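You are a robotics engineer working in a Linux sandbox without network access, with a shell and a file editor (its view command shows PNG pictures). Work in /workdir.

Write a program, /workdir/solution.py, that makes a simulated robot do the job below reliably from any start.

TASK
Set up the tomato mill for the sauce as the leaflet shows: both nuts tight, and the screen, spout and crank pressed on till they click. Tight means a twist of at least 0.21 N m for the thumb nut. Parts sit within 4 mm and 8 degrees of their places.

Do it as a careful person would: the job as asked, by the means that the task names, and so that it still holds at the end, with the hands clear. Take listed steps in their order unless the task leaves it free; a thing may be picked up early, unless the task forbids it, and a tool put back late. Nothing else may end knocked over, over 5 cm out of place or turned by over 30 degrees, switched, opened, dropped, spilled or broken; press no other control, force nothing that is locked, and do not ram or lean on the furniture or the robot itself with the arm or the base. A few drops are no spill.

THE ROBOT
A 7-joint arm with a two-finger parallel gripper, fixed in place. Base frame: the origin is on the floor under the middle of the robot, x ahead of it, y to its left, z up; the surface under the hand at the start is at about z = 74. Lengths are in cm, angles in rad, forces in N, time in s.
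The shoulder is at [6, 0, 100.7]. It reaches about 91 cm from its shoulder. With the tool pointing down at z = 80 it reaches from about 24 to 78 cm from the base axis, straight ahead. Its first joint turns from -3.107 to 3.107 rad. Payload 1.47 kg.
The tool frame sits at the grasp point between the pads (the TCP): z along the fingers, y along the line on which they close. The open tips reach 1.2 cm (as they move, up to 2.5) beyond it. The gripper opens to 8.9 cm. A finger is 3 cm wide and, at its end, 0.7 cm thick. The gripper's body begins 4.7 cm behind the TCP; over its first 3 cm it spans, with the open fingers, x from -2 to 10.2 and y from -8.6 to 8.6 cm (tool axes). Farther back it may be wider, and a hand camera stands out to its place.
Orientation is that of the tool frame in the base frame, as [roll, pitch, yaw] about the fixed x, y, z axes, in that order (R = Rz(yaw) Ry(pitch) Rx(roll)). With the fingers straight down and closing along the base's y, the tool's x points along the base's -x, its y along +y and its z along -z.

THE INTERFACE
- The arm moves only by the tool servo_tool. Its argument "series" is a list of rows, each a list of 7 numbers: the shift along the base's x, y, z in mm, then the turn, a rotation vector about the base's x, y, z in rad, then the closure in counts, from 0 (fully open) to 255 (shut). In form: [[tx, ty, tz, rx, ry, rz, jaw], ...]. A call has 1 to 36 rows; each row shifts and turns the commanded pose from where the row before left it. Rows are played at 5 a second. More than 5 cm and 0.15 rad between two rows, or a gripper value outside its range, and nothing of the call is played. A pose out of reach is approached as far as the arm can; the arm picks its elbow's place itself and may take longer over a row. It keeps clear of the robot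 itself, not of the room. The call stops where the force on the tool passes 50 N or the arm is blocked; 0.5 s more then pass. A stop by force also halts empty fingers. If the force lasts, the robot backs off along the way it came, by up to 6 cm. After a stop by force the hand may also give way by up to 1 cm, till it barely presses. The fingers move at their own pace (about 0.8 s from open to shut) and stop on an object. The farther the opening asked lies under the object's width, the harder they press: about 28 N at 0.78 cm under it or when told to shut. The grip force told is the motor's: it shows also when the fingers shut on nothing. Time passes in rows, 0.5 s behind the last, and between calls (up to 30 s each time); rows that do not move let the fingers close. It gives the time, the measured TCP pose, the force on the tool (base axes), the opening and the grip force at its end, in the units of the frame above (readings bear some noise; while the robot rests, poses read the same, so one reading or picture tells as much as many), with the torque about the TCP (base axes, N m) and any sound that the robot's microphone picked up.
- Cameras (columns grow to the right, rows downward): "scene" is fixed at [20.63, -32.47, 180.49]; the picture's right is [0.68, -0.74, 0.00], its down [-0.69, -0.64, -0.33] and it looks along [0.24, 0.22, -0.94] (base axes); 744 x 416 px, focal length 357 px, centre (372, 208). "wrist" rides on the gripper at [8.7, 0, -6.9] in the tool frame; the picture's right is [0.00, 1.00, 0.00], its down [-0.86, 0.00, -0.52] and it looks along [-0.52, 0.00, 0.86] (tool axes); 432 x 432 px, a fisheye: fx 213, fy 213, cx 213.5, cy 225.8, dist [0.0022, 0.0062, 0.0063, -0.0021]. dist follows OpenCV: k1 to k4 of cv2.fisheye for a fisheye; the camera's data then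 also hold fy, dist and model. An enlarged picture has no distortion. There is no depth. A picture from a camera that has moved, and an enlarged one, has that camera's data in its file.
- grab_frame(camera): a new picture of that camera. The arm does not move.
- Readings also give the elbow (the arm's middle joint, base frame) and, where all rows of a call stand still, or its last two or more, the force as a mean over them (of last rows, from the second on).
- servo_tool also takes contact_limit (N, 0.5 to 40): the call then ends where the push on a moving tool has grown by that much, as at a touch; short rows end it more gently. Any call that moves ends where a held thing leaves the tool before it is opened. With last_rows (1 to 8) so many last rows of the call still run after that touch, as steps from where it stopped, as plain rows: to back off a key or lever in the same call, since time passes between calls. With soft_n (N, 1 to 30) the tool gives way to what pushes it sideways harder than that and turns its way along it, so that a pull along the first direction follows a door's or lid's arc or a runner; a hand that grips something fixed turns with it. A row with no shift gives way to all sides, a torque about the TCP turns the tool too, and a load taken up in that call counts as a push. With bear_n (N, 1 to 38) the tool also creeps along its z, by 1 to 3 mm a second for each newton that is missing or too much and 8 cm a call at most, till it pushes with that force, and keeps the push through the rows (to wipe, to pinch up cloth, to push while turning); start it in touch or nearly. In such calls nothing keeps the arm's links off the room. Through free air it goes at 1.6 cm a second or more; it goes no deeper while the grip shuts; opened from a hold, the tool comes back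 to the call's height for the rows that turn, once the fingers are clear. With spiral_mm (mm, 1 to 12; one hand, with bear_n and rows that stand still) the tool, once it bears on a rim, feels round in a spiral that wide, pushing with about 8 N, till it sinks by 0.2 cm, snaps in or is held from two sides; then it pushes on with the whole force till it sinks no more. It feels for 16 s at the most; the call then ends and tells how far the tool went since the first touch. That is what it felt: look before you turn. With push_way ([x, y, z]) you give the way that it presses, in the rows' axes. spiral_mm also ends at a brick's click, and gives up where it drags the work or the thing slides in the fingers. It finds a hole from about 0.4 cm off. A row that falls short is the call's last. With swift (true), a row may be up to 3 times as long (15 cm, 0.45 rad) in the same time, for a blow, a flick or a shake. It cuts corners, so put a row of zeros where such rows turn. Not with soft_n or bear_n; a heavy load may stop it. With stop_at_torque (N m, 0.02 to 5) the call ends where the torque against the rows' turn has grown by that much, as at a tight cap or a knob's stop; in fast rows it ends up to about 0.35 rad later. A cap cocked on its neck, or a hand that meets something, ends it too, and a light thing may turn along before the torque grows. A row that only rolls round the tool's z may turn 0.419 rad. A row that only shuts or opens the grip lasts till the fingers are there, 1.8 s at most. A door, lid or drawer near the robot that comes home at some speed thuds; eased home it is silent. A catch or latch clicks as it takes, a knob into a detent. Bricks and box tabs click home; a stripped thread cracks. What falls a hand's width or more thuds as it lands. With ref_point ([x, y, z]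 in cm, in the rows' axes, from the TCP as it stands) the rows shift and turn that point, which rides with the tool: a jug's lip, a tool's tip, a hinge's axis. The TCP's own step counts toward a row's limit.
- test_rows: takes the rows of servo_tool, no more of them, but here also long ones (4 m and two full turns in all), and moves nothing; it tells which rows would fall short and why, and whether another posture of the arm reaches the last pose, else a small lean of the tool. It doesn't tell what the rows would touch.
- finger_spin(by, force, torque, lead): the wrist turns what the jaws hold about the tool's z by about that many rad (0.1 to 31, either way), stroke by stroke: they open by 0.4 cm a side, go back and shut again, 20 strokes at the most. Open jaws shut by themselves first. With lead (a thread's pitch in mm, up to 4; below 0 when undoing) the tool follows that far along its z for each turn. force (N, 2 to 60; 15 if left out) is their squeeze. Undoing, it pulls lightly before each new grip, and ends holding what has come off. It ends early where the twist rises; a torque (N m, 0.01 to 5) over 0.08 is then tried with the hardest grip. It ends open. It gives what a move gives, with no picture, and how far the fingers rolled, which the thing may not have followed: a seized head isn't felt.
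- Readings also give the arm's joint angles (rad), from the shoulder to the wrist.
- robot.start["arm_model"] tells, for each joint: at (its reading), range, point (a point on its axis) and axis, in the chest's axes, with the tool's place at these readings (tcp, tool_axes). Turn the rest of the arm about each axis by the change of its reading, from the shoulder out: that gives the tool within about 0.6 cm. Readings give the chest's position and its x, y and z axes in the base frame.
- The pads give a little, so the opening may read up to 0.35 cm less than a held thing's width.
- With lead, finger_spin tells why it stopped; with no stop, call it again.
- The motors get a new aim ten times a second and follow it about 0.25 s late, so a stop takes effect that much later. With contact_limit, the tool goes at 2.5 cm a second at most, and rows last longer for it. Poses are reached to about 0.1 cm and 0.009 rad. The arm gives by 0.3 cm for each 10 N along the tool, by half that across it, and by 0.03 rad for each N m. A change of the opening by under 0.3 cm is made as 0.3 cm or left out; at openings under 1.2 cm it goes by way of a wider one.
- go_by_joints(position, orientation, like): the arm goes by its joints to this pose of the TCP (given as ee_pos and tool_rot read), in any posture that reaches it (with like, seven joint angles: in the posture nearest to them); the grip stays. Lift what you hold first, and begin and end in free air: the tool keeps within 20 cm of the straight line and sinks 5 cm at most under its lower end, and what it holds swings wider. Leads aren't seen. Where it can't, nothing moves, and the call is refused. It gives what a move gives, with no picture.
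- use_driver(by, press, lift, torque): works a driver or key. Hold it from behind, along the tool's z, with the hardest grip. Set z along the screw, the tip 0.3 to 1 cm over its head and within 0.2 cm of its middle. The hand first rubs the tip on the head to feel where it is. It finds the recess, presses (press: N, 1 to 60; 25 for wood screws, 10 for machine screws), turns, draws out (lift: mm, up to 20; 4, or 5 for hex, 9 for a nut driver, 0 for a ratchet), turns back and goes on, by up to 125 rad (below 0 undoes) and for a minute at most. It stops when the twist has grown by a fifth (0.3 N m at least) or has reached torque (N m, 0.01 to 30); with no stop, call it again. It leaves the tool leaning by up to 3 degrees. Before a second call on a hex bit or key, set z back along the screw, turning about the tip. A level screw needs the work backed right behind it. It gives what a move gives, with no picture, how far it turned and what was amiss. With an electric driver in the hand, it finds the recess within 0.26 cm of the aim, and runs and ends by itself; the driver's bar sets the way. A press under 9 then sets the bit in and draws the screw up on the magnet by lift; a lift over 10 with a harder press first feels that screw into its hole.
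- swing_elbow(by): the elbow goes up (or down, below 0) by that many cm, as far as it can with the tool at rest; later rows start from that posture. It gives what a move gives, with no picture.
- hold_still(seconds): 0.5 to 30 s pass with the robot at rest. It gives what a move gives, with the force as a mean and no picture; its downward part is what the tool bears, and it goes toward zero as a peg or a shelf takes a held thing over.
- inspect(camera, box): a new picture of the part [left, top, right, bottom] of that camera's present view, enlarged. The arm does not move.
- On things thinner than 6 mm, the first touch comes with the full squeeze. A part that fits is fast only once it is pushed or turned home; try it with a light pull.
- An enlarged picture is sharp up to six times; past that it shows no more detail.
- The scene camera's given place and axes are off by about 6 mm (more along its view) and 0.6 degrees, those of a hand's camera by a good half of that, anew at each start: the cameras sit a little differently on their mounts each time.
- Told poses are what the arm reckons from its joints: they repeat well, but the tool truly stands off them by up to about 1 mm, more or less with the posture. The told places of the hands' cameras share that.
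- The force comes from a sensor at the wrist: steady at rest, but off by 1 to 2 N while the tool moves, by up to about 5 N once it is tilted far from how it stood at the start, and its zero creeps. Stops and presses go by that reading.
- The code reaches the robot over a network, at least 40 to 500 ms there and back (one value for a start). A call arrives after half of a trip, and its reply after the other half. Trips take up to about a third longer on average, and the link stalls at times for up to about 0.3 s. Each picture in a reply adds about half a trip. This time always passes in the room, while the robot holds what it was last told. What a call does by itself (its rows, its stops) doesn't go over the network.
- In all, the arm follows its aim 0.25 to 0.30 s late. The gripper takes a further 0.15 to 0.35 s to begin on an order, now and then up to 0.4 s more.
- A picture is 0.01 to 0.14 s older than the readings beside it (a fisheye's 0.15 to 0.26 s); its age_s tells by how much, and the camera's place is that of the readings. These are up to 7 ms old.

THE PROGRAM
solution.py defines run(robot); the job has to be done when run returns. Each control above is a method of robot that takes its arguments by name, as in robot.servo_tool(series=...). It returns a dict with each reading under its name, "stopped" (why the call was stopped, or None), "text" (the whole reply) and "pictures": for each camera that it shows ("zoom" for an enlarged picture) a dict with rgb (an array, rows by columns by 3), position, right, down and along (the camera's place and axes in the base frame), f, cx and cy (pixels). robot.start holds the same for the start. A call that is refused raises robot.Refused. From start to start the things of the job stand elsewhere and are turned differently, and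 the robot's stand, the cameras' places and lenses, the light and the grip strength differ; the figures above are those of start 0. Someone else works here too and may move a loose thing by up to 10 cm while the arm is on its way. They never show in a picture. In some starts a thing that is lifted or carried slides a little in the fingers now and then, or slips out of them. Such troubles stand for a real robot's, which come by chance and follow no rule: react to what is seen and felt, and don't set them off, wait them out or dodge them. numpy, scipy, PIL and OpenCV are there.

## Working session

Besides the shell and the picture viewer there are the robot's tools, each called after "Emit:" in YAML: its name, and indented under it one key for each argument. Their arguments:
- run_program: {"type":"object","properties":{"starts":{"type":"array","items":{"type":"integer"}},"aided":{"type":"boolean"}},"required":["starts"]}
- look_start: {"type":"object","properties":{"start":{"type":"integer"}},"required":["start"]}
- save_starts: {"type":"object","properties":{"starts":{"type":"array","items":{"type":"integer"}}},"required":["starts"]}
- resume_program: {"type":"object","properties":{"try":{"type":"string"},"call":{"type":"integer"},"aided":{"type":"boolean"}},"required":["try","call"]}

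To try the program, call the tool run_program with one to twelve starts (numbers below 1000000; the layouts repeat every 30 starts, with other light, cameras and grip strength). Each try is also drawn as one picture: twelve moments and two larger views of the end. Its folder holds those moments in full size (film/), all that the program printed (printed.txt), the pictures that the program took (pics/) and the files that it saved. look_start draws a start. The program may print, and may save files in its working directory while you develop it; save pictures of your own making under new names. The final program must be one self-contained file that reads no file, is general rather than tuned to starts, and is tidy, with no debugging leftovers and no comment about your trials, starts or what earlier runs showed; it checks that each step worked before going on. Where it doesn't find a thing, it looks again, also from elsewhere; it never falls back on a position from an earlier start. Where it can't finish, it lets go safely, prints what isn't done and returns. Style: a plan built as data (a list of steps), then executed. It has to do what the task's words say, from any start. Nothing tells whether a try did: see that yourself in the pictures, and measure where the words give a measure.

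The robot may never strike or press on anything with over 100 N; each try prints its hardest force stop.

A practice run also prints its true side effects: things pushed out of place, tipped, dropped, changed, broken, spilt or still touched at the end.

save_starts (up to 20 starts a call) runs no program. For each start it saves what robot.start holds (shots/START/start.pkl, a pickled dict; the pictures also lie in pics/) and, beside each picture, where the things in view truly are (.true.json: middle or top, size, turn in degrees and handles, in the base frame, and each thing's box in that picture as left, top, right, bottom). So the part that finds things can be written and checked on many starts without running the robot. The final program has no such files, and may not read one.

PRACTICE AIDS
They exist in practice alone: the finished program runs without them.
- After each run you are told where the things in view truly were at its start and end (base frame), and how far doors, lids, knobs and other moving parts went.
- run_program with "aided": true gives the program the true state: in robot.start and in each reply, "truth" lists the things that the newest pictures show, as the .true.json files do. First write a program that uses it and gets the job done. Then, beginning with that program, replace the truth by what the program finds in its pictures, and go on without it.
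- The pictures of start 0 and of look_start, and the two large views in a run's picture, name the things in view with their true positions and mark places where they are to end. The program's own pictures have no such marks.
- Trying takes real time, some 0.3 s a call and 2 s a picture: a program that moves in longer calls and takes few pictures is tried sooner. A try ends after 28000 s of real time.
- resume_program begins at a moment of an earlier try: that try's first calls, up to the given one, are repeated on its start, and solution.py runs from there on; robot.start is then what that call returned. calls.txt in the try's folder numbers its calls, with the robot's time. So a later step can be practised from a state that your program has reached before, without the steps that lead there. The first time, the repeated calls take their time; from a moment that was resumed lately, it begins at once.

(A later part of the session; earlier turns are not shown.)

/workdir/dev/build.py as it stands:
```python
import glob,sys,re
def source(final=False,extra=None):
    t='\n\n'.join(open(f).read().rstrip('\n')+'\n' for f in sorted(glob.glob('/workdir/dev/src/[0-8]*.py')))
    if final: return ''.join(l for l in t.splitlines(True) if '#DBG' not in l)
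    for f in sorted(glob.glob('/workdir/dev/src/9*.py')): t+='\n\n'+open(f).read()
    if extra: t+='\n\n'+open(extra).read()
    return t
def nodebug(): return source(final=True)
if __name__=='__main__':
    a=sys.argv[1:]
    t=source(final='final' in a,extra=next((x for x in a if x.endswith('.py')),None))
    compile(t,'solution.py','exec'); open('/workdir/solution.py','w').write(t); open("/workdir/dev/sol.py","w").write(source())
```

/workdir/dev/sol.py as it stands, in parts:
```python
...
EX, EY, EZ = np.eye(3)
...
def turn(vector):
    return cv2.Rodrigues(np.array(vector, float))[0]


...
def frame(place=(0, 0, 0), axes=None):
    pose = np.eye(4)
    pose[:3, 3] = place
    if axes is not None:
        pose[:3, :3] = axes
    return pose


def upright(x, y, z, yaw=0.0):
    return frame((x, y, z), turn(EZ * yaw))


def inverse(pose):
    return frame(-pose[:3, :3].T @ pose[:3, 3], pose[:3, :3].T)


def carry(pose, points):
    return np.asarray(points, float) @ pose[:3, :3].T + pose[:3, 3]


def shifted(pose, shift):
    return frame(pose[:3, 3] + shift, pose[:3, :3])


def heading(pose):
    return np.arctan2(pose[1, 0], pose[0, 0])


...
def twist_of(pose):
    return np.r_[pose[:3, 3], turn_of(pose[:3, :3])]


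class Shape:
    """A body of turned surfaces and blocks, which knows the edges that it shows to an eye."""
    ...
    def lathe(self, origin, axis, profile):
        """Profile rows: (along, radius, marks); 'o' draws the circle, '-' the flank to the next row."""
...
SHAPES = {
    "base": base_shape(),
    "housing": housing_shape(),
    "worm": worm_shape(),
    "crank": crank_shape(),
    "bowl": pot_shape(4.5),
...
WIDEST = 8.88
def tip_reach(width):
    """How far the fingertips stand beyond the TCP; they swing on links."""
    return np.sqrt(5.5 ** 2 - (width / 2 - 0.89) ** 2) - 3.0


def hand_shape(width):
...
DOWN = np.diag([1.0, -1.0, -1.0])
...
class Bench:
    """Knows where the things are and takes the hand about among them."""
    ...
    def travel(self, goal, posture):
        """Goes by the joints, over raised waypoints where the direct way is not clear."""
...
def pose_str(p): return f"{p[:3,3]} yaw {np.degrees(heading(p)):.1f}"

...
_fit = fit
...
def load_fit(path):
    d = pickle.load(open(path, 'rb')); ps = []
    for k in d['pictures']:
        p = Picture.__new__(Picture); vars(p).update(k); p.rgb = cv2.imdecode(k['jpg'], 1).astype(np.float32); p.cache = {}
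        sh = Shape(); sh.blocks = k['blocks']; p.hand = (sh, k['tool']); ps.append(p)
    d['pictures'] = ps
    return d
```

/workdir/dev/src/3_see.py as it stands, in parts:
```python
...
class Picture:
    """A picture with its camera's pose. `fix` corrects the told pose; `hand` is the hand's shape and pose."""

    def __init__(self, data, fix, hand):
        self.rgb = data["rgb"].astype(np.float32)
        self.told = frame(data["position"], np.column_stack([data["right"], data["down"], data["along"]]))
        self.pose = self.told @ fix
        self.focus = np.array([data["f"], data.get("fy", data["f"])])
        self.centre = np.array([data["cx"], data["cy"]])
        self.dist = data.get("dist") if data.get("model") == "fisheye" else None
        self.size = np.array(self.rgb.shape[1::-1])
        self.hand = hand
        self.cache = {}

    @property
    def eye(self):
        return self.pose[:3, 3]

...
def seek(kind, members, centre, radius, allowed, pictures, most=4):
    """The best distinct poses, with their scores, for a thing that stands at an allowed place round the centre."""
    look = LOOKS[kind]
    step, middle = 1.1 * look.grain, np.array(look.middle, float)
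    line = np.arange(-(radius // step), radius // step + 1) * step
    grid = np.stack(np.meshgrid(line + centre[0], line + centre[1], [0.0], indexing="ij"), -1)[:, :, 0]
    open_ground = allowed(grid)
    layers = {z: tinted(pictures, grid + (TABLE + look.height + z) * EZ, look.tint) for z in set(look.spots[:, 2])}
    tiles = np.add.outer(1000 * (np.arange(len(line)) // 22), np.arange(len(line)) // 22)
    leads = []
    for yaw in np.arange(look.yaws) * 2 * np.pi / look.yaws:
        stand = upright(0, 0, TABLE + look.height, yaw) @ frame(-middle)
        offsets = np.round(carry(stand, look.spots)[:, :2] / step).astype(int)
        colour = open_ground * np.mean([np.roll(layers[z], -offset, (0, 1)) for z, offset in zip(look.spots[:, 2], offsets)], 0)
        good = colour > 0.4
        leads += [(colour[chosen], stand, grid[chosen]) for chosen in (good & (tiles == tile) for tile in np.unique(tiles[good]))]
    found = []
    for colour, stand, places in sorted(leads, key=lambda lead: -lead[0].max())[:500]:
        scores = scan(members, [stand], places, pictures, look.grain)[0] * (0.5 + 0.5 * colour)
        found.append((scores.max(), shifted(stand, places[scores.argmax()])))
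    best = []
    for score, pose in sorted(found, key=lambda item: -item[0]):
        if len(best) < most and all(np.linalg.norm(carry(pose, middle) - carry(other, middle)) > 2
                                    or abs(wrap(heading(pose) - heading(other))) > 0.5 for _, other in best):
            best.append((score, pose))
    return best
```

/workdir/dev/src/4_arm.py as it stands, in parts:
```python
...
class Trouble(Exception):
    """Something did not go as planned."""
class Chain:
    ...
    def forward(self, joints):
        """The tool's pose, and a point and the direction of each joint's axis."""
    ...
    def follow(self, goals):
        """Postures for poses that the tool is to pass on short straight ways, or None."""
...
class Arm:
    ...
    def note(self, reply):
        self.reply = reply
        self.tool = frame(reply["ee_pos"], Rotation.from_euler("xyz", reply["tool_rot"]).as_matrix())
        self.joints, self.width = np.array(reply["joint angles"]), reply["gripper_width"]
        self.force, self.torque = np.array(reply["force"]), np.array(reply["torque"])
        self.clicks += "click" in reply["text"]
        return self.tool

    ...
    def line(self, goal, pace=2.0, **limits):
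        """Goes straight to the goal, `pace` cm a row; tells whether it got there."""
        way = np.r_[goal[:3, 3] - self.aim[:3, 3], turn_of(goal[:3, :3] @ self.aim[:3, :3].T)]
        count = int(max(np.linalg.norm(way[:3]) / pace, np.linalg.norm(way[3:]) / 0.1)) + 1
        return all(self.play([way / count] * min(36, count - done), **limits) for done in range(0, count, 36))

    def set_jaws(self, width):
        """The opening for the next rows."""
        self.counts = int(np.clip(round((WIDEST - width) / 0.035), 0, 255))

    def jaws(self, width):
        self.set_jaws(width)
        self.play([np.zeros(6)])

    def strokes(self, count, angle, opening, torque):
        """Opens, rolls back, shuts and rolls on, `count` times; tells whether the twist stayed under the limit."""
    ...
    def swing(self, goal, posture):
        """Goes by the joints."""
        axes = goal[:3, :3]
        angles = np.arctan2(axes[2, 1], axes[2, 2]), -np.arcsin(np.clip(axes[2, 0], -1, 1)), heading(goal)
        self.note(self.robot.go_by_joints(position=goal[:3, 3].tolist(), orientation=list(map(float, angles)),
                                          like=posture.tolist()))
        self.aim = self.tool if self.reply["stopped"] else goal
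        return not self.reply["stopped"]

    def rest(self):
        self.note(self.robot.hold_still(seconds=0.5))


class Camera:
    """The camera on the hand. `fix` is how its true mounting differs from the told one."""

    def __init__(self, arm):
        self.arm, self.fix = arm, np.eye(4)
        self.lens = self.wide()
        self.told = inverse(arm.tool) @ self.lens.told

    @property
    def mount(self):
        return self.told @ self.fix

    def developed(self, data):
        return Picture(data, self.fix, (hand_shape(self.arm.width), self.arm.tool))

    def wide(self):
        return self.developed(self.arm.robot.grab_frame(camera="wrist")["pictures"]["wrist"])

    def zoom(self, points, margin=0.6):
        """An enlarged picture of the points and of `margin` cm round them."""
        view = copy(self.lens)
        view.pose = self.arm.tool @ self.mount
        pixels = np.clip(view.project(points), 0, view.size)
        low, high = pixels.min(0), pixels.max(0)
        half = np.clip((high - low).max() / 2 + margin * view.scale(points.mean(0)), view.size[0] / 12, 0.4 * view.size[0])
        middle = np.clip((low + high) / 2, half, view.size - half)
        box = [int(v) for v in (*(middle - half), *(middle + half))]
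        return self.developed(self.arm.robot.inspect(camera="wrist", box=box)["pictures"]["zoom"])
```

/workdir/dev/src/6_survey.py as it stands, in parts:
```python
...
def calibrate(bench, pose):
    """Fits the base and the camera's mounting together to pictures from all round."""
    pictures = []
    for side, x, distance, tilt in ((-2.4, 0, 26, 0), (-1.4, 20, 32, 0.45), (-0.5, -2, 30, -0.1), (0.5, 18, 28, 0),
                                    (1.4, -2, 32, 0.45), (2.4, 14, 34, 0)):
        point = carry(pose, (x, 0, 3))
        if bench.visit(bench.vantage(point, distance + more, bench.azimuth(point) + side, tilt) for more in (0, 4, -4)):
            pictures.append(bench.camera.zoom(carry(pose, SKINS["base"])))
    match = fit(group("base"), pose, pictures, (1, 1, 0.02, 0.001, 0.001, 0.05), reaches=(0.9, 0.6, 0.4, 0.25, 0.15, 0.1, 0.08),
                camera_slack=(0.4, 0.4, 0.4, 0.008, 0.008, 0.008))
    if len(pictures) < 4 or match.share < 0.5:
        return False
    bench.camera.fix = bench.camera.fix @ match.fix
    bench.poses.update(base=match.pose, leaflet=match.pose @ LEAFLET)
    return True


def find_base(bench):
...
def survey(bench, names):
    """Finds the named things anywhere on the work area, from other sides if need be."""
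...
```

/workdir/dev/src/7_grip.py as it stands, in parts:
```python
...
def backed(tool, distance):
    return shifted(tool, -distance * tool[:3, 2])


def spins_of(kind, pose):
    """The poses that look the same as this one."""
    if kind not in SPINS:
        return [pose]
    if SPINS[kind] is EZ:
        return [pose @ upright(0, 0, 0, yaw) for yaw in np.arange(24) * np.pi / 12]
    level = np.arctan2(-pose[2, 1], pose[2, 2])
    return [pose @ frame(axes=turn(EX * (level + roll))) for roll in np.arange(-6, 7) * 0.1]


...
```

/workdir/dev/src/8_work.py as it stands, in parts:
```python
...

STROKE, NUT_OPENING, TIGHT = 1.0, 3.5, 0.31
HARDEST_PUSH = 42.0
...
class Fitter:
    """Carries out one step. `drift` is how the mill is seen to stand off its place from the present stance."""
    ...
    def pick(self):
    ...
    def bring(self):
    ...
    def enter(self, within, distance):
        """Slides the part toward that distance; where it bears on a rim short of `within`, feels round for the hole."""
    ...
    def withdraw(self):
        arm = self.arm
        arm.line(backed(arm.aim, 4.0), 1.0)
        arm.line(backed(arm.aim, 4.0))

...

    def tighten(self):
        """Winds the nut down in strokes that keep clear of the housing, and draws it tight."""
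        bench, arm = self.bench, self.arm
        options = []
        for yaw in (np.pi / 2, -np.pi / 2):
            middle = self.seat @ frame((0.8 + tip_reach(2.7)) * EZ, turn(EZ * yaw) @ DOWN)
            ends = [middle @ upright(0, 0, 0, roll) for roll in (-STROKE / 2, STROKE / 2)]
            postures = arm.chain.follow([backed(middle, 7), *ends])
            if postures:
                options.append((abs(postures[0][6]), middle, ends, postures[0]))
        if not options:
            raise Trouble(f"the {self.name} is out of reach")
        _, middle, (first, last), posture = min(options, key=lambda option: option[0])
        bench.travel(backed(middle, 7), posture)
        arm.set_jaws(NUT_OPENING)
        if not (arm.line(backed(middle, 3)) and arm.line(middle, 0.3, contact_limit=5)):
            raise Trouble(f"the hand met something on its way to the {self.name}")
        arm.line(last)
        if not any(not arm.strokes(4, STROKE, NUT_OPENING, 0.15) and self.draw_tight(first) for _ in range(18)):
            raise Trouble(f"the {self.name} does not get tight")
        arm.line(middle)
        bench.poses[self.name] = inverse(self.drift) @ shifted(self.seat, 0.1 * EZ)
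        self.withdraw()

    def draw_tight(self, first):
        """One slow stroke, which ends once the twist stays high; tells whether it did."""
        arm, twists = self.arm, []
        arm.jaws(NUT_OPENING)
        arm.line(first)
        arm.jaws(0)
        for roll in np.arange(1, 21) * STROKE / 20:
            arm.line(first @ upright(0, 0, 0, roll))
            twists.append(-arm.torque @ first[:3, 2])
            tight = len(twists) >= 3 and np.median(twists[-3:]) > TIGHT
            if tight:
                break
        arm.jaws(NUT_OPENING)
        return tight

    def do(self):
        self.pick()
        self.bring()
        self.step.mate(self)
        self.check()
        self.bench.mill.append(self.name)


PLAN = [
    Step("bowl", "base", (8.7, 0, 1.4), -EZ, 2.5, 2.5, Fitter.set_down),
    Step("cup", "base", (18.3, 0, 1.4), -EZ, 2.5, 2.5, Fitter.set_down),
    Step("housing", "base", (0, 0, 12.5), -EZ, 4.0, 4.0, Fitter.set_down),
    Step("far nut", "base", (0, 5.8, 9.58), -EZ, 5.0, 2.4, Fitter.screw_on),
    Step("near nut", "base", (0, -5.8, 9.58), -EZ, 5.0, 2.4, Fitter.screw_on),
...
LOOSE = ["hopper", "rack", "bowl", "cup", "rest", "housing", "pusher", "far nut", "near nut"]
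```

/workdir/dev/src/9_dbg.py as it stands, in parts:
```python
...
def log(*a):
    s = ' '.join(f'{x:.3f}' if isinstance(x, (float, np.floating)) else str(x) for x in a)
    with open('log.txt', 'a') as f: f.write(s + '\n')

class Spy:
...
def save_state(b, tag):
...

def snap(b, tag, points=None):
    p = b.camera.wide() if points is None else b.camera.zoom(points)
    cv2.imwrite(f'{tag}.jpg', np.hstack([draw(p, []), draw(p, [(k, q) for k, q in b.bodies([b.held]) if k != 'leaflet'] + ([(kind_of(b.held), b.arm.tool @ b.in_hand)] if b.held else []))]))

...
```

View /tmp/m0.png

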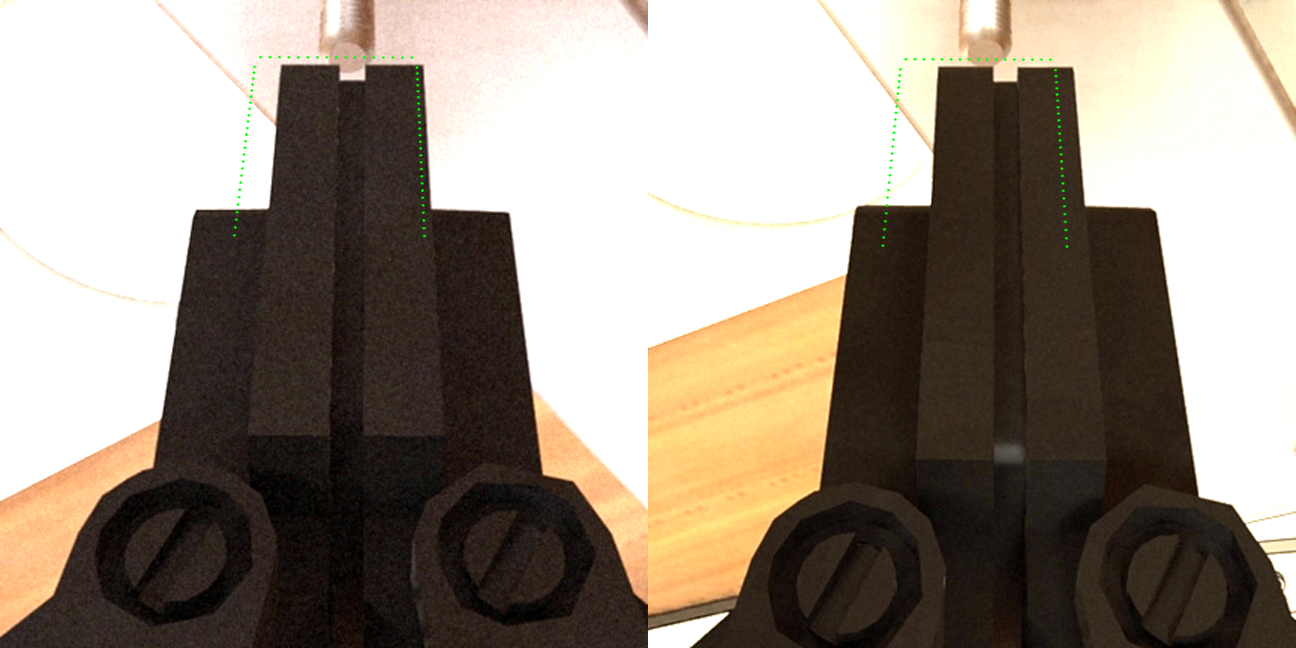

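```bash
cd /workdir/dev; cat > t8.py <<'EOF'
exec(open('resid.py').read())
QUIET=True
for st in (0,13):
    d=load_fit(f'/workdir/runs/010_start{st}/fits/003.pkl'); c=load_fit(f'/workdir/runs/010_start{st}/fits/002.pkl')
    print('start',st,'fix',twist_of(c['fix']).round(4).tolist(),'base',pose_str(c['out']))
    base=d['pose']; P=carry(base,(0,-5.8,11))
    full=SHAPES['base']
    stud=Shape().lathe((0,-5.8,0),EZ,[(9.0,.28,'-'),(10.85,.28,''),(11,.19,'o'),(11,0,'')]); SHAPES['stud']=stud
    for p in d['pictures'][:6]:
        tool=p.hand[1]
        out=[]
        for kind in ('base','stud'):
            m=_fit([(kind,np.eye(4))],base,[p],(.3,.3,0.001,0,0,0),frame(P),(.3,.2,.1,.06,.04))
            dd=(m.pose-base)[:3,3]; out+=[kind,'base axes',dd[:2].round(2),'tool axes',(dd@tool[:3,:3])[:2].round(2),round(m.share,2)]
        print(*out)
    for p in c['pictures']:
        tool=p.hand[1]; p.pose=p.pose@c['fix']
        m=_fit([('base',np.eye(4))],c['out'],[p],(.3,.3,0.3,.02,.02,.02),frame(carry(base,(5,0,3))),(.3,.2,.1,.06))
        t=twist_of(inverse(frame(carry(base,(5,0,3))))@m.pose@inverse(c['out'])@frame(carry(base,(5,0,3))))
        print('  far: tool axes',(t[:3]@tool[:3,:3]).round(2),(1000*t[3:]@tool[:3,:3]).round(1),'base axes',t[:3].round(2),(1000*t[3:]).round(1),round(m.share,2))
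EOF
python3 t8.py
```

```text
start 0 fix [0.188, 0.1058, -0.2945, 0.0069, -0.0031, -0.0024] base [52.86  4.96 73.99] yaw -74.6
base base axes [0.03 0.03] tool axes [-0.04  0.02] 0.53 stud base axes [0.1  0.07] tool axes [-0.12  0.01] 0.58
base base axes [-0.01  0.07] tool axes [-0.07  0.01] 0.6 stud base axes [-0.02  0.13] tool axes [-0.13  0.01] 0.51
base base axes [-0.01 -0.01] tool axes [-0.    0.01] 0.72 stud base axes [-0.09  0.02] tool axes [-0.09  0.01] 0.51
base base axes [ 0.02 -0.04] tool axes [0.   0.04] 0.54 stud base axes [-0.02 -0.05] tool axes [-0.05  0.03] 0.52
base base axes [ 0.05 -0.09] tool axes [-0.09  0.04] 0.63 stud base axes [ 0.08 -0.09] tool axes [-0.09  0.07] 0.51
base base axes [ 0.04 -0.02] tool axes [-0.05 -0.  ] 0.53 stud base axes [0.12 0.03] tool axes [-0.1   0.07] 0.44
  far: tool axes [-0.01  0.01  0.02] [ 1.   0.7 -0.6] base axes [-0.01  0.01 -0.02] [-1.2 -0.3  0.6] 0.82
  far: tool axes [ 0.01 -0.    0.02] [-0.3 -6.9 -0.5] base axes [-0.   -0.02 -0.01] [ 6.9 -0.1  0.4] 0.75
  far: tool axes [-0.01  0.   -0.01] [-0.6 -0.1 -0.1] base axes [-0.01  0.    0.01] [-0.5  0.3  0.2] 0.83
  far: tool axes [ 0.03 -0.01 -0.03] [3.  1.1 2.3] base axes [0.03 0.02 0.03] [ 3.2 -0.3 -2.3] 0.81
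  far: tool axes [-0.04  0.02  0.04] [ 1.2 -0.1 -0.2] base axes [ 0.02 -0.02 -0.06] [-0.   1.   0.7] 0.87
  far: tool axes [-0.01 -0.01  0.02] [ 5.7  2.2 -0. ] base axes [ 0.   -0.02 -0.02] [-1.8  5.8  0. ] 0.86
start 13 fix [0.0151, -0.4112, 0.3934, 0.013, -0.0039, -0.0046] base [59.97 12.11 74.  ] yaw -74.9
base base axes [0.01 0.07] tool axes [-0.06  0.05] 0.48 stud base axes [0.1  0.13] tool axes [-0.16  0.04] 0.65
base base axes [-0.09  0.05] tool axes [-0.07  0.08] 0.7 stud base axes [-0.1   0.14] tool axes [-0.15  0.07] 0.56
base base axes [-0.12 -0.12] tool axes [-0.09  0.14] 0.62 stud base axes [-0.21 -0.1 ] tool axes [-0.18  0.15] 0.51
base base axes [-0.02 -0.25] tool axes [-0.17  0.19] 0.52 stud base axes [-0.08 -0.26] tool axes [-0.22  0.16] 0.43
base base axes [ 0.08 -0.17] tool axes [-0.19  0.05] 0.65 stud base axes [ 0.14 -0.21] tool axes [-0.23  0.09] 0.52
base base axes [0.06 0.04] tool axes [-0.05  0.05] 0.45 stud base axes [0.2  0.02] tool axes [-0.19  0.07] 0.45
  far: tool axes [-0.    0.05 -0.05] [2.4 3.2 0.7] base axes [-0.04  0.03  0.05] [-4.  -0.1 -0.7] 0.84
  far: tool axes [-0.04 -0.04  0.05] [ 4.1 -1.3  0.4] base axes [ 0.04  0.02 -0.06] [ 1.5 -3.7  1.4] 0.8
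  far: tool axes [-0.07  0.06  0.05] [ 3.5  4.9 -0.4] base axes [-0.08 -0.04 -0.04] [ 2.3 -5.5  0. ] 0.86
  far: tool axes [-0.01  0.03 -0.06] [4.5 7.3 1. ] base axes [ 0.   -0.04  0.06] [ 7.1 -4.8 -0.9] 0.85
  far: tool axes [-0.05  0.02  0.12] [3.5 5.1 0.2] base axes [ 0.02  0.01 -0.13] [4.7 3.8 1.4] 0.86
  far: tool axes [-0.04  0.03  0.02] [4.7 7.2 0.9] base axes [ 0.05 -0.01 -0.02] [ 1.5  8.5 -0.9] 0.87
```

```bash
cd /workdir/dev; cat > t8.py <<'EOF'
exec(open('resid.py').read())
QUIET=True
tip=tip_reach(0)
sh=Shape(); sh.bars=[(np.array([1.5,y,tip-1.7]),np.array([1.5,y,tip-.2])) for y in (-.62,.62)]+[(np.array([1.5,-.6,tip-.1]),np.array([1.5,.6,tip-.1]))]
SHAPES['fingers']=sh
for st in (0,13):
    d=load_fit(f'/workdir/runs/010_start{st}/fits/003.pkl'); c=load_fit(f'/workdir/runs/010_start{st}/fits/002.pkl')
    for p in d['pictures']+c['pictures']: p.pose=p.told
    for label,pics,sl,ns in (('far',c['pictures'],(.4,.4,.4,.008,.008,.008),1),('far x3',c['pictures'],(.4,.4,.4,.008,.008,.008),4),('far weak',c['pictures'],(1.5,1.5,1.5,.03,.03,.03),4),('far+2 close',c['pictures']+d['pictures'][1:5:3],(1.5,1.5,1.5,.03,.03,.03),4),('far+6 close',c['pictures']+d['pictures'][:6],(1.5,1.5,1.5,.03,.03,.03),4)):
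        for p in d['pictures']+c['pictures']: p.pose=p.told
        m=_fit(c['members'],c['pose'],pics,c['slack'],reaches=(0.9, 0.6, 0.4, 0.25)+(0.15,)*ns+(0.1,)*ns+(0.08,)*ns,camera_slack=sl)
        for p in d['pictures']: p.pose=p.told@m.fix
        base=m.pose; P=carry(base,(0,-5.8,11)); res=[]
        for p in d['pictures'][:6]:
            tool=p.hand[1]
            k=_fit([('base',np.eye(4))],base,[p],(.3,.3,0.001,0,0,0),frame(P),(.3,.2,.1,.06,.04))
            res.append(((k.pose-base)[:3,3]@tool[:3,:3])[:2])
        p=d['pictures'][6]; tool=p.hand[1]; p.hand=(Shape(),tool)
        k=_fit([('fingers',np.eye(4))],tool,[p],(0,.4,.2,0,0,0),tool,(.4,.3,.2,.1,.06,.04))
        print(st,f'{label:12s}',twist_of(m.fix).round(4).tolist(),pose_str(base),'close mean',np.mean(res,0),'sd',np.std(res,0),'fingers',(inverse(tool)@k.pose)[1:3,3],round(k.share,2))
EOF
python3 t8.py
```

```text
0 far          [0.1886, 0.1063, -0.2957, 0.0069, -0.0032, -0.0025] [52.86  4.96 73.99] yaw -74.6 close mean [-0.04  0.02] sd [0.03 0.02] fingers [ 0.14 -0.01] 0.88
0 far x3       [0.1896, 0.107, -0.2953, 0.007, -0.0032, -0.0025] [52.86  4.96 73.99] yaw -74.6 close mean [-0.04  0.02] sd [0.03 0.02] fingers [ 0.14 -0.01] 0.88
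0 far weak     [0.1898, 0.1089, -0.2975, 0.007, -0.0032, -0.0025] [52.86  4.96 74.  ] yaw -74.6 close mean [-0.04  0.02] sd [0.03 0.02] fingers [ 0.14 -0.01] 0.88
0 far+2 close  [0.2287, 0.0347, -0.2578, 0.0055, -0.0047, -0.0025] [52.85  4.97 73.98] yaw -74.6 close mean [0.   0.04] sd [0.04 0.04] fingers [0.17 0.09] 0.93
0 far+6 close  [0.164, 0.0913, -0.2554, 0.0072, -0.0027, -0.0019] [52.87  4.96 73.99] yaw -74.6 close mean [-0.02  0.01] sd [0.03 0.01] fingers [0.12 0.03] 0.87
13 far          [0.0173, -0.4141, 0.3939, 0.0129, -0.0039, -0.0046] [59.97 12.11 74.  ] yaw -74.9 close mean [-0.1   0.09] sd [0.05 0.05] fingers [0.25 0.  ] 0.78
13 far x3       [0.0177, -0.4109, 0.3941, 0.013, -0.0039, -0.0046] [59.97 12.11 74.  ] yaw -74.9 close mean [-0.1   0.09] sd [0.05 0.05] fingers [ 0.25 -0.  ] 0.78
13 far weak     [0.0156, -0.4082, 0.3938, 0.0131, -0.0039, -0.0046] [59.97 12.11 74.  ] yaw -74.9 close mean [-0.1   0.09] sd [0.05 0.05] fingers [ 0.25 -0.  ] 0.77
13 far+2 close  [-0.0084, -0.5015, 0.4948, 0.0116, -0.0038, -0.0047] [59.95 12.11 73.98] yaw -74.8 close mean [-0.03  0.05] sd [0.05 0.08] fingers [0.23 0.13] 0.82
13 far+6 close  [-0.0493, -0.5063, 0.5242, 0.0117, -0.0026, -0.0055] [59.95 12.09 73.99] yaw -74.7 close mean [-0.01  0.03] sd [0.03 0.05] fingers [0.2  0.15] 0.79
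```

```bash
cd /workdir/dev; cat > t8.py <<'EOF'
exec(open('resid.py').read())
QUIET=True
for f in sorted(glob.glob('/workdir/runs/010_start*/fits/003.pkl'))+sorted(glob.glob('/workdir/runs/017_start0/fits/*.pkl'))[:7]+sorted(glob.glob('/workdir/runs/015_start0/fits/*.pkl'))[:4]:
    d=load_fit(f)
    for p in d['pictures']:
        tool=p.hand[1]
        print(f[14:],(inverse(tool)@p.told)[:3,3].round(3),'yaw',round(heading(tool),2),'fix',twist_of(inverse(p.told)@p.pose).round(4).tolist() if p is d['pictures'][0] else '')
EOF
python3 t8.py
```

```text
010_start0/fits/003.pkl [ 8.61  0.08 -6.87] yaw -2.62 fix [0.188, 0.1058, -0.2945, 0.0069, -0.0031, -0.0024]
010_start0/fits/003.pkl [ 8.55  0.01 -6.87] yaw -1.49 fix 
010_start0/fits/003.pkl [ 8.61 -0.09 -6.87] yaw -0.36 fix 
010_start0/fits/003.pkl [ 8.75 -0.11 -6.87] yaw 0.52 fix 
010_start0/fits/003.pkl [ 8.76  0.02 -6.88] yaw 1.66 fix 
010_start0/fits/003.pkl [ 8.72  0.11 -6.88] yaw 2.78 fix 
010_start0/fits/003.pkl [ 8.72  0.11 -6.88] yaw 2.78 fix 
010_start13/fits/003.pkl [ 8.66  0.14 -6.84] yaw -2.48 fix [0.0151, -0.4112, 0.3933, 0.013, -0.0039, -0.0046]
010_start13/fits/003.pkl [ 8.58  0.01 -6.85] yaw -1.36 fix 
010_start13/fits/003.pkl [ 8.58 -0.09 -6.84] yaw -0.22 fix 
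010_start13/fits/003.pkl [ 8.68 -0.1  -6.87] yaw 0.66 fix 
010_start13/fits/003.pkl [ 8.8  -0.06 -6.87] yaw 1.79 fix 
010_start13/fits/003.pkl [ 8.77  0.1  -6.85] yaw 2.91 fix 
010_start13/fits/003.pkl [ 8.77  0.1  -6.85] yaw 2.91 fix 
010_start6/fits/003.pkl [ 8.55  0.09 -6.91] yaw -2.42 fix [0.0, 0.0, 0.0, -0.0, 0.0, -0.0]
017_start0/fits/001.pkl [ 8.69 -0.09 -6.86] yaw 0.27 fix [0.1928, 0.0916, -0.2876, 0.0066, -0.003, -0.0015]
017_start0/fits/002.pkl [ 8.69 -0.09 -6.86] yaw 0.27 fix [0.1928, 0.0916, -0.2876, 0.0066, -0.003, -0.0015]
017_start0/fits/003.pkl [ 8.71 -0.08 -6.84] yaw 0.52 fix [0.1928, 0.0916, -0.2876, 0.0066, -0.003, -0.0015]
017_start0/fits/004.pkl [ 8.63  0.09 -6.87] yaw -2.61 fix [0.1928, 0.0916, -0.2876, 0.0066, -0.003, -0.0015]
017_start0/fits/005.pkl [ 8.63  0.1  -6.87] yaw -2.61 fix [0.1928, 0.0916, -0.2876, 0.0066, -0.003, -0.0015]
017_start0/fits/006.pkl [ 8.61  0.08 -6.83] yaw -2.61 fix [0.1928, 0.0916, -0.2876, 0.0066, -0.003, -0.0015]
017_start0/fits/007.pkl [ 8.62  0.09 -6.83] yaw -2.61 fix [0.1928, 0.0916, -0.2876, 0.0066, -0.003, -0.0015]
015_start0/fits/001.pkl [ 8.58 -0.03 -6.87] yaw -0.79 fix [0.1928, 0.0916, -0.2876, 0.0066, -0.003, -0.0015]
015_start0/fits/002.pkl [ 8.63 -0.11 -6.85] yaw 0.0 fix [0.1928, 0.0917, -0.2876, 0.0066, -0.003, -0.0015]
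015_start0/fits/003.pkl [ 8.63 -0.11 -6.85] yaw 0.0 fix [0.1928, 0.0917, -0.2876, 0.0066, -0.003, -0.0015]
015_start0/fits/004.pkl [ 8.66 -0.08 -6.83] yaw 0.0 fix [0.1928, 0.0916, -0.2876, 0.0066, -0.003, -0.0015]
```

```bash
cd /workdir/dev; cat > t8.py <<'EOF'
exec(open('resid.py').read())
QUIET=True
tip=tip_reach(0)
sh=Shape(); sh.bars=[(np.array([1.5,y,tip-1.7]),np.array([1.5,y,tip-.2])) for y in (-.62,.62)]+[(np.array([1.5,-.6,tip-.1]),np.array([1.5,.6,tip-.1]))]
SHAPES['fingers']=sh
for st in (0,13):
    d=load_fit(f'/workdir/runs/010_start{st}/fits/003.pkl'); c=load_fit(f'/workdir/runs/010_start{st}/fits/002.pkl')
    for p in d['pictures']+c['pictures']:
        print((p.told[:3,3]-carry(p.hand[1],(8.7,0,-6.9))).round(2),end=' ')
        p.told[:3,3]=carry(p.hand[1],(8.7,0,-6.9))
    print()
    for label,pics,sl,ns in (('far',c['pictures'],(.4,.4,.4,.008,.008,.008),1),('far+2 close',c['pictures']+d['pictures'][1:5:3],(1.5,1.5,1.5,.03,.03,.03),1),('far+6 close',c['pictures']+d['pictures'][:6],(1.5,1.5,1.5,.03,.03,.03),1)):
        for p in d['pictures']+c['pictures']: p.pose=p.told
        m=_fit(c['members'],c['pose'],pics,c['slack'],reaches=(0.9, 0.6, 0.4, 0.25)+(0.15,)*ns+(0.1,)*ns+(0.08,)*ns,camera_slack=sl)
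        for p in d['pictures']: p.pose=p.told@m.fix
        base=m.pose; P=carry(base,(0,-5.8,11)); res=[]
        for p in d['pictures'][:6]:
            tool=p.hand[1]
            k=_fit([('base',np.eye(4))],base,[p],(.3,.3,0.001,0,0,0),frame(P),(.3,.2,.1,.06,.04))
            res.append(((k.pose-base)[:3,3]@tool[:3,:3])[:2])
        p=d['pictures'][6]; tool=p.hand[1]; keep=p.hand; p.hand=(Shape(),tool)
        k=_fit([('fingers',np.eye(4))],tool,[p],(0,.4,.2,0,0,0),tool,(.4,.3,.2,.1,.06,.04)); p.hand=keep
        print(st,f'{label:12s}',twist_of(m.fix).round(4).tolist(),pose_str(base),round(m.share,2),'close mean',np.mean(res,0),'sd',np.std(res,0),'fingers',(inverse(tool)@k.pose)[1:3,3],round(k.share,2))
EOF
python3 t8.py; cat /workdir/runs/017_start0/pics/*zoom.json 2>/dev/null | head -c 700; ls /workdir/runs/017_start0/pics | head -3
```

```text
[ 0.03  0.12 -0.03] [-0.02  0.15 -0.03] [-0.05  0.12 -0.03] [-0.01  0.12 -0.03] [ 0.01  0.06 -0.02] [ 0.02  0.11 -0.02] [ 0.02  0.11 -0.02] [-0.01  0.11 -0.07] [ 0.    0.15 -0.05] [-0.03  0.13  0.  ] [-0.01  0.1  -0.04] [ 0.    0.06 -0.04] [-0.02  0.04 -0.04] 
0 far          [0.1694, 0.0863, -0.2572, 0.0059, -0.0028, -0.0016] [52.88  4.87 74.  ] yaw -74.7 0.8 close mean [-0.02  0.01] sd [0.04 0.03] fingers [ 0.02 -0.03] 0.79
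0 far+2 close  [0.1807, 0.0678, -0.2519, 0.0056, -0.0032, -0.0017] [52.88  4.87 74.  ] yaw -74.7 0.76 close mean [-0.    0.01] sd [0.03 0.03] fingers [ 0.03 -0.01] 0.82
0 far+6 close  [0.1419, 0.0883, -0.2333, 0.0062, -0.002, -0.0017] [52.88  4.86 74.  ] yaw -74.6 0.67 close mean [-0.02 -0.01] sd [0.03 0.02] fingers [ 0.   -0.03] 0.76
[-0.05  0.13 -0.06] [-0.04  0.12 -0.05] [-0.1   0.12 -0.06] [-0.08  0.07 -0.03] [-0.08  0.09 -0.03] [-0.05  0.11 -0.05] [-0.05  0.11 -0.05] [-0.03  0.17 -0.02] [-0.06  0.15 -0.05] [-0.1   0.11 -0.05] [-0.13  0.12 -0.04] [-0.06  0.09 -0.06] [-0.06  0.08 -0.06] 
13 far          [-0.0048, -0.4238, 0.4277, 0.0119, -0.0035, -0.0059] [60.02 11.99 74.  ] yaw -74.8 0.75 close mean [-0.12  0.08] sd [0.04 0.04] fingers [ 0.14 -0.13] 0.53
13 far+2 close  [-0.2207, -0.3315, 0.5348, 0.008, 0.0066, 0.0014] [60.   12.26 74.  ] yaw -74.9 0.37 close mean [-0.31  0.03] sd [0.22 0.24] fingers [-0.02 -0.31] 0.56
13 far+6 close  [-0.1147, -0.5042, 0.5921, 0.0116, -0.001, -0.0052] [60.02 12.02 73.99] yaw -74.8 0.58 close mean [-0.02  0.01] sd [0.04 0.06] fingers [0.05 0.03] 0.48
{"position": [66.93, 8.82, 101.66], "right": [0.2708, -0.9626, -0.004], "down": [-0.8198, -0.2328, 0.5232], "along": [-0.5046, -0.1385, -0.8522], "f": 717.2, "cx": 170.0, "cy": 152.1, "age_s": 0.227}{"position": [66.93, 8.82, 101.66], "right": [0.2709, -0.9626, -0.004], "down": [-0.8198, -0.2329, 0.5232], "along": [-0.5046, -0.1384, -0.8522], "f": 517.1, "cx": 257.4, "cy": 120.7, "age_s": 0.239}{"position": [46.66, 22.29, 95.89], "right": [0.4988, -0.8667, -0.0004], "down": [-0.7426, -0.4277, 0.5154], "along": [-0.4469, -0.2568, -0.857], "f": 1223.8, "cx": 231.3, "cy": 401.2, "age_s": 0.247}{"position": [39.76, -0.88, 98.58], "right": [-0.5084, 0.8611, 0.0021], "down": [0.7368, 0.4338, 0.518226_zoom.json
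226_zoom.png
227_zoom.json
```

```bash
cd /workdir/dev; python3 - <<'EOF'
p='src/4_arm.py'; s=open(p).read()
a=s.index('class Camera:'); b=s.index('    def zoom(self')
s=s[:a]+'''class Camera:
    """The camera on the hand. Its place is reckoned from the tool's, so that eye and hand share their errors.
    `fix` is how its true mounting differs from the told one."""

    def __init__(self, arm):
        self.arm, self.fix = arm, np.eye(4)
        first = arm.robot.start["pictures"]["wrist"]
        self.told = inverse(arm.tool) @ frame(first["position"], np.column_stack([first["right"], first["down"], first["along"]]))
        self.lens = self.developed(first)

    @property
    def mount(self):
        return self.told @ self.fix

    def developed(self, data):
        return Picture(data, self.arm.tool @ self.mount, (hand_shape(self.arm.width), self.arm.tool))

    def wide(self):
        reply = self.arm.robot.grab_frame(camera="wrist")
        self.arm.note(reply)
        return self.developed(reply["pictures"]["wrist"])

'''+s[b:]
s=s.replace('''        return self.developed(self.arm.robot.inspect(camera="wrist", box=box)["pictures"]["zoom"])''','''        reply = self.arm.robot.inspect(camera="wrist", box=box)
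        self.arm.note(reply)
        return self.developed(reply["pictures"]["zoom"])''')
s=s.replace('''        self.note(self.robot.go_by_joints(position=goal[:3, 3].tolist(), orientation=list(map(float, angles)),
                                          like=posture.tolist()))
''','''        try:
            self.note(self.robot.go_by_joints(position=goal[:3, 3].tolist(), orientation=list(map(float, angles)),
                                              like=posture.tolist()))
        except self.robot.Refused:
            if abs(posture - self.joints).max() < 0.3:
                return self.line(goal)
            halfway = (self.joints + posture) / 2
            return self.swing(self.chain.forward(halfway)[0], halfway) and self.swing(goal, posture)
''')
s=s.replace('"""Goes by the joints."""','"""Goes by the joints, in shorter legs where that is refused; tells whether it got there."""')
open(p,'w').write(s)

p='src/3_see.py'; s=open(p).read()
s=s.replace('''    """A picture with its camera's pose. `fix` corrects the told pose; `hand` is the hand's shape and pose."""

    def __init__(self, data, fix, hand):
        self.rgb = data["rgb"].astype(np.float32)
        self.told = frame(data["position"], np.column_stack([data["right"], data["down"], data["along"]]))
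        self.pose = self.told @ fix
''','''    """A picture with its camera's pose; `hand` is the hand's shape and pose."""

    def __init__(self, data, pose, hand):
        self.rgb = data["rgb"].astype(np.float32)
        self.pose = pose
''')
s=s.replace('''key=lambda lead: -lead[0].max())[:500]:''','''key=lambda lead: -lead[0].max()):''').replace('sorted(leads, key=lambda lead: -lead[0].max()):','leads:')
open(p,'w').write(s)

p='src/6_survey.py'; s=open(p).read()
s=s.replace('''    for side, x, distance, tilt in ((-2.4, 0, 26, 0), (-1.4, 20, 32, 0.45), (-0.5, -2, 30, -0.1), (0.5, 18, 28, 0),
                                    (1.4, -2, 32, 0.45), (2.4, 14, 34, 0)):''','''    for side, x, distance, tilt in ((-2.6, 0, 22, 0), (-1.6, 20, 32, 0.45), (-0.9, -2, 30, -0.1), (0, 0, 22, 0), (0.7, 18, 28, 0),
                                    (1.5, -2, 32, 0.45), (2.5, 0, 22, 0)):''')
s=s.replace("if len(pictures) < 4 or","if len(pictures) < 5 or")
open(p,'w').write(s)

p='src/8_work.py'; s=open(p).read()
a=s.index('    def tighten(self):'); b=s.index('    def do(self):')
s=s[:a]+'''    def tighten(self):
        """Winds the nut down in strokes that keep clear of the housing, and draws it tight."""
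        bench, arm = self.bench, self.arm
        options = []
        for yaw in (np.pi / 2, -np.pi / 2):
            middle = self.seat @ frame((0.8 + tip_reach(2.7)) * EZ, turn(EZ * yaw) @ DOWN)
            postures = arm.chain.follow([backed(middle, 7), rolled(middle, -STROKE / 2), rolled(middle, STROKE / 2)])
            if postures:
                options.append((abs(postures[0][6]), middle, postures[0]))
        if not options:
            raise Trouble(f"the {self.name} is out of reach")
        _, middle, posture = min(options, key=lambda option: option[0])
        bench.travel(backed(middle, 7), posture)
        arm.set_jaws(NUT_OPENING + 0.4)
        if not (arm.line(backed(middle, 3)) and arm.line(middle, 0.3, contact_limit=5)):
            raise Trouble(f"the hand met something on its way to the {self.name}")
        arm.jaws(0)
        middle = shifted(middle, (arm.tool - middle)[:3, 3] @ middle[:3, 1] * middle[:3, 1])
        for _ in range(24):
            arm.jaws(NUT_OPENING)
            arm.line(rolled(middle, STROKE / 2))
            if not all(arm.strokes(4, STROKE, NUT_OPENING, 0.15) for _ in range(3)) and self.draw_tight(middle):
                break
        else:
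            raise Trouble(f"the {self.name} does not get tight")
        arm.line(middle)
        bench.poses[self.name] = inverse(self.drift) @ shifted(self.seat, 0.1 * EZ)
        self.withdraw()

    def draw_tight(self, middle):
        """One slow stroke, which ends once the twist stays high; tells whether it did."""
        arm, twists = self.arm, [0.0, 0.0]
        arm.jaws(NUT_OPENING)
        arm.line(rolled(middle, -STROKE / 2))
        arm.jaws(0)
        for roll in np.linspace(-0.45, 0.5, 20) * STROKE:
            arm.line(rolled(middle, roll))
            twists.append(-arm.torque @ middle[:3, 2])
            tight = np.median(twists[-3:]) > TIGHT
            if tight or (len(twists) > 7 and max(twists) < 0.1):
                break
        arm.jaws(NUT_OPENING)
        return tight

'''+s[b:]
s=s.replace("1.0, 3.5, 0.31","1.0, 3.7, 0.31")
open(p,'w').write(s)
p='src/7_grip.py'; s=open(p).read()
s=s.replace('''def spins_of(kind, pose):''','''def rolled(tool, angle):
    return tool @ upright(0, 0, 0, angle)


def spins_of(kind, pose):''')
open(p,'w').write(s)
p='src/9_dbg.py'; s=open(p).read()
s=s.replace("def snap(b, tag",'''def finger_check(b):
    tip = tip_reach(0); sh = Shape()
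    sh.bars = [(np.array([1.5, y, tip - 1.7]), np.array([1.5, y, tip - .2])) for y in (-.62, .62)] + [(np.array([1.5, -.6, tip - .1]), np.array([1.5, .6, tip - .1]))]
    SHAPES['fingers'] = sh
    b.arm.jaws(0); b.arm.rest(); p = b.camera.zoom(carry(b.arm.tool, [(0, 0, 1.0)]), 2.5); tool = p.hand[1]; p.hand = (Shape(), tool)
    k = _fit([('fingers', np.eye(4))], tool, [p], (0, .4, .2, 0, 0, 0), tool, (.4, .3, .2, .1, .06, .04))
    log('FINGERS', (inverse(tool) @ k.pose)[1:3, 3], k.share); b.arm.jaws(WIDEST)

def snap(b, tag''')
open(p,'w').write(s)
EOF
cat > x1.py <<'EOF'
def run(robot):
    robot = Spy(robot); b = Bench(robot)
    log(list(robot.grab_frame(camera='wrist')), list(robot.inspect(camera='wrist', box=[100, 100, 200, 200])))
    find_base(b); finger_check(b)
    survey(b, LOOSE)
    for k, p in b.poses.items(): log(k, pose_str(p))
    save_state(b, 0)
    for i, step in enumerate(PLAN[:5]):
        log('== step', step.part)
        Fitter(b, step).do()
        save_state(b, i + 1)
    f = Fitter(b, PLAN[5]); f.pick(); log(b.in_hand)
    save_state(b, 'a')
    f.bring(); log(b.in_hand)
    save_state(b, 'b')
    f.enter(6.0, 5.8)
    snap(b, 'in')
    save_state(b, 'c')
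EOF
python3 build.py x1.py
```

```text
(no output)
```

Emit:
run_program:
  starts: [0,13]

```text
start 0: the program crashed; ended at 1 s after 3 calls; force stops 0; side effects: none; picture: runs/018_start0/film.png
truly, at the start (base frame, cm): mill housing middle [62.0, 32.5, 78.3], turned -45.0 degrees; mill worm middle [70.4, -31.2, 79.0], turned -20.0 degrees; spacer bush middle [38.6, 28.5, 77.0], turned -49.0 degrees; hopper middle [48.6, -42.0, 77.7], turned -75.0 degrees; tomato pusher middle [45.5, -8.2, 79.4], turned -68.0 degrees; pulp bowl middle [35.5, 4.4, 76.5], turned 66.0 degrees; skin cup middle [46.3, 21.4, 76.5], turned -98.0 degrees; thumb nut middle [43.5, -16.5, 75.0], turned -101.0 degrees; thumb nut middle [39.3, 17.8, 75.0], turned 63.0 degrees; cone screen middle [60.8, -29.2, 79.1], turned 81.0 degrees; skin spout middle [64.4, -40.6, 79.0], turned 96.0 degrees; mill crank middle [31.8, 33.7, 77.1], turned 53.0 degrees; crank rest middle [33.7, 32.2, 75.2], turned -37.0 degrees
truly, at the end (base frame, cm): mill housing middle [62.0, 32.5, 78.3], turned -45.0 degrees; mill worm middle [70.4, -31.2, 79.0], turned -20.0 degrees; spacer bush middle [38.6, 28.5, 77.0], turned -49.0 degrees; hopper middle [48.6, -42.0, 77.7], turned -75.0 degrees; tomato pusher middle [45.5, -8.2, 79.4], turned -68.0 degrees; pulp bowl middle [35.5, 4.4, 76.5], turned 66.0 degrees; skin cup middle [46.3, 21.4, 76.5], turned -98.0 degrees; thumb nut middle [43.5, -16.5, 75.0], turned -101.0 degrees; thumb nut middle [39.3, 17.8, 75.0], turned 63.0 degrees; cone screen middle [60.8, -29.2, 79.1], turned 81.0 degrees; skin spout middle [64.4, -40.6, 79.0], turned 96.0 degrees; mill crank middle [31.8, 33.7, 77.1], turned 53.0 degrees; crank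 rest middle [33.7, 32.2, 75.2], turned -37.0 degrees
Traceback (most recent call last):
  File "solution.py", line 1523, in run
    find_base(b); finger_check(b)
    ~~~~~~~~~^^^
  File "solution.py", line 961, in find_base
    for score, pose in seek("base", group("base"), shoulder, 90, in_reach, [bench.camera.wide()], most=2):
                                                                            ~~~~~~~~~~~~~~~~~^^
  File "solution.py", line 802, in wide
    self.arm.note(reply)
    ~~~~~~~~~~~~~^^^^^^^
  File "solution.py", line 721, in note
    self.tool = frame(reply["ee_pos"], Rotation.from_euler("xyz", reply["tool_rot"]).as_matrix())
                      ~~~~~^^^^^^^^^^
KeyError: 'ee_pos'

start 13: the program crashed; ended at 1 s after 3 calls; force stops 0; side effects: none; picture: runs/018_start13/film.png
truly, at the start (base frame, cm): mill housing middle [57.9, 39.2, 78.3], turned -64.0 degrees; mill worm middle [77.7, -23.7, 79.0], turned -29.0 degrees; spacer bush middle [38.7, 29.2, 77.0], turned -87.0 degrees; hopper middle [55.7, -34.9, 77.7], turned -75.0 degrees; tomato pusher middle [45.2, 13.1, 79.4], turned -169.0 degrees; pulp bowl middle [49.7, -14.5, 76.5], turned -63.0 degrees; skin cup middle [44.1, 1.7, 76.5], turned -60.0 degrees; thumb nut middle [59.7, 23.1, 75.0], turned -100.0 degrees; thumb nut middle [46.6, 24.5, 75.0], turned -162.0 degrees; cone screen middle [68.6, -20.3, 79.1], turned 72.0 degrees; skin spout middle [70.4, -32.1, 79.0], turned 87.0 degrees; mill crank middle [36.5, 37.5, 77.1], turned 15.0 degrees; crank rest middle [37.0, 35.2, 75.2], turned -75.0 degrees
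truly, at the end (base frame, cm): mill housing middle [57.9, 39.2, 78.3], turned -64.0 degrees; mill worm middle [77.7, -23.7, 79.0], turned -29.0 degrees; spacer bush middle [38.7, 29.2, 77.0], turned -87.0 degrees; hopper middle [55.7, -34.9, 77.7], turned -75.0 degrees; tomato pusher middle [45.2, 13.1, 79.4], turned -169.0 degrees; pulp bowl middle [49.7, -14.5, 76.5], turned -63.0 degrees; skin cup middle [44.1, 1.7, 76.5], turned -60.0 degrees; thumb nut middle [59.7, 23.1, 75.0], turned -100.0 degrees; thumb nut middle [46.6, 24.5, 75.0], turned -162.0 degrees; cone screen middle [68.6, -20.3, 79.1], turned 72.0 degrees; skin spout middle [70.4, -32.1, 79.0], turned 87.0 degrees; mill crank middle [36.5, 37.5, 77.1], turned 15.0 degrees; crank rest middle [37.0, 35.2, 75.2], turned -75.0 degrees
Traceback (most recent call last):
  File "solution.py", line 1523, in run
    find_base(b); finger_check(b)
    ~~~~~~~~~^^^
  File "solution.py", line 961, in find_base
    for score, pose in seek("base", group("base"), shoulder, 90, in_reach, [bench.camera.wide()], most=2):
                                                                            ~~~~~~~~~~~~~~~~~^^
  File "solution.py", line 802, in wide
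    self.arm.note(reply)
    ~~~~~~~~~~~~~^^^^^^^
  File "solution.py", line 721, in note
    self.tool = frame(reply["ee_pos"], Rotation.from_euler("xyz", reply["tool_rot"]).as_matrix())
                      ~~~~~^^^^^^^^^^
KeyError: 'ee_pos'
```

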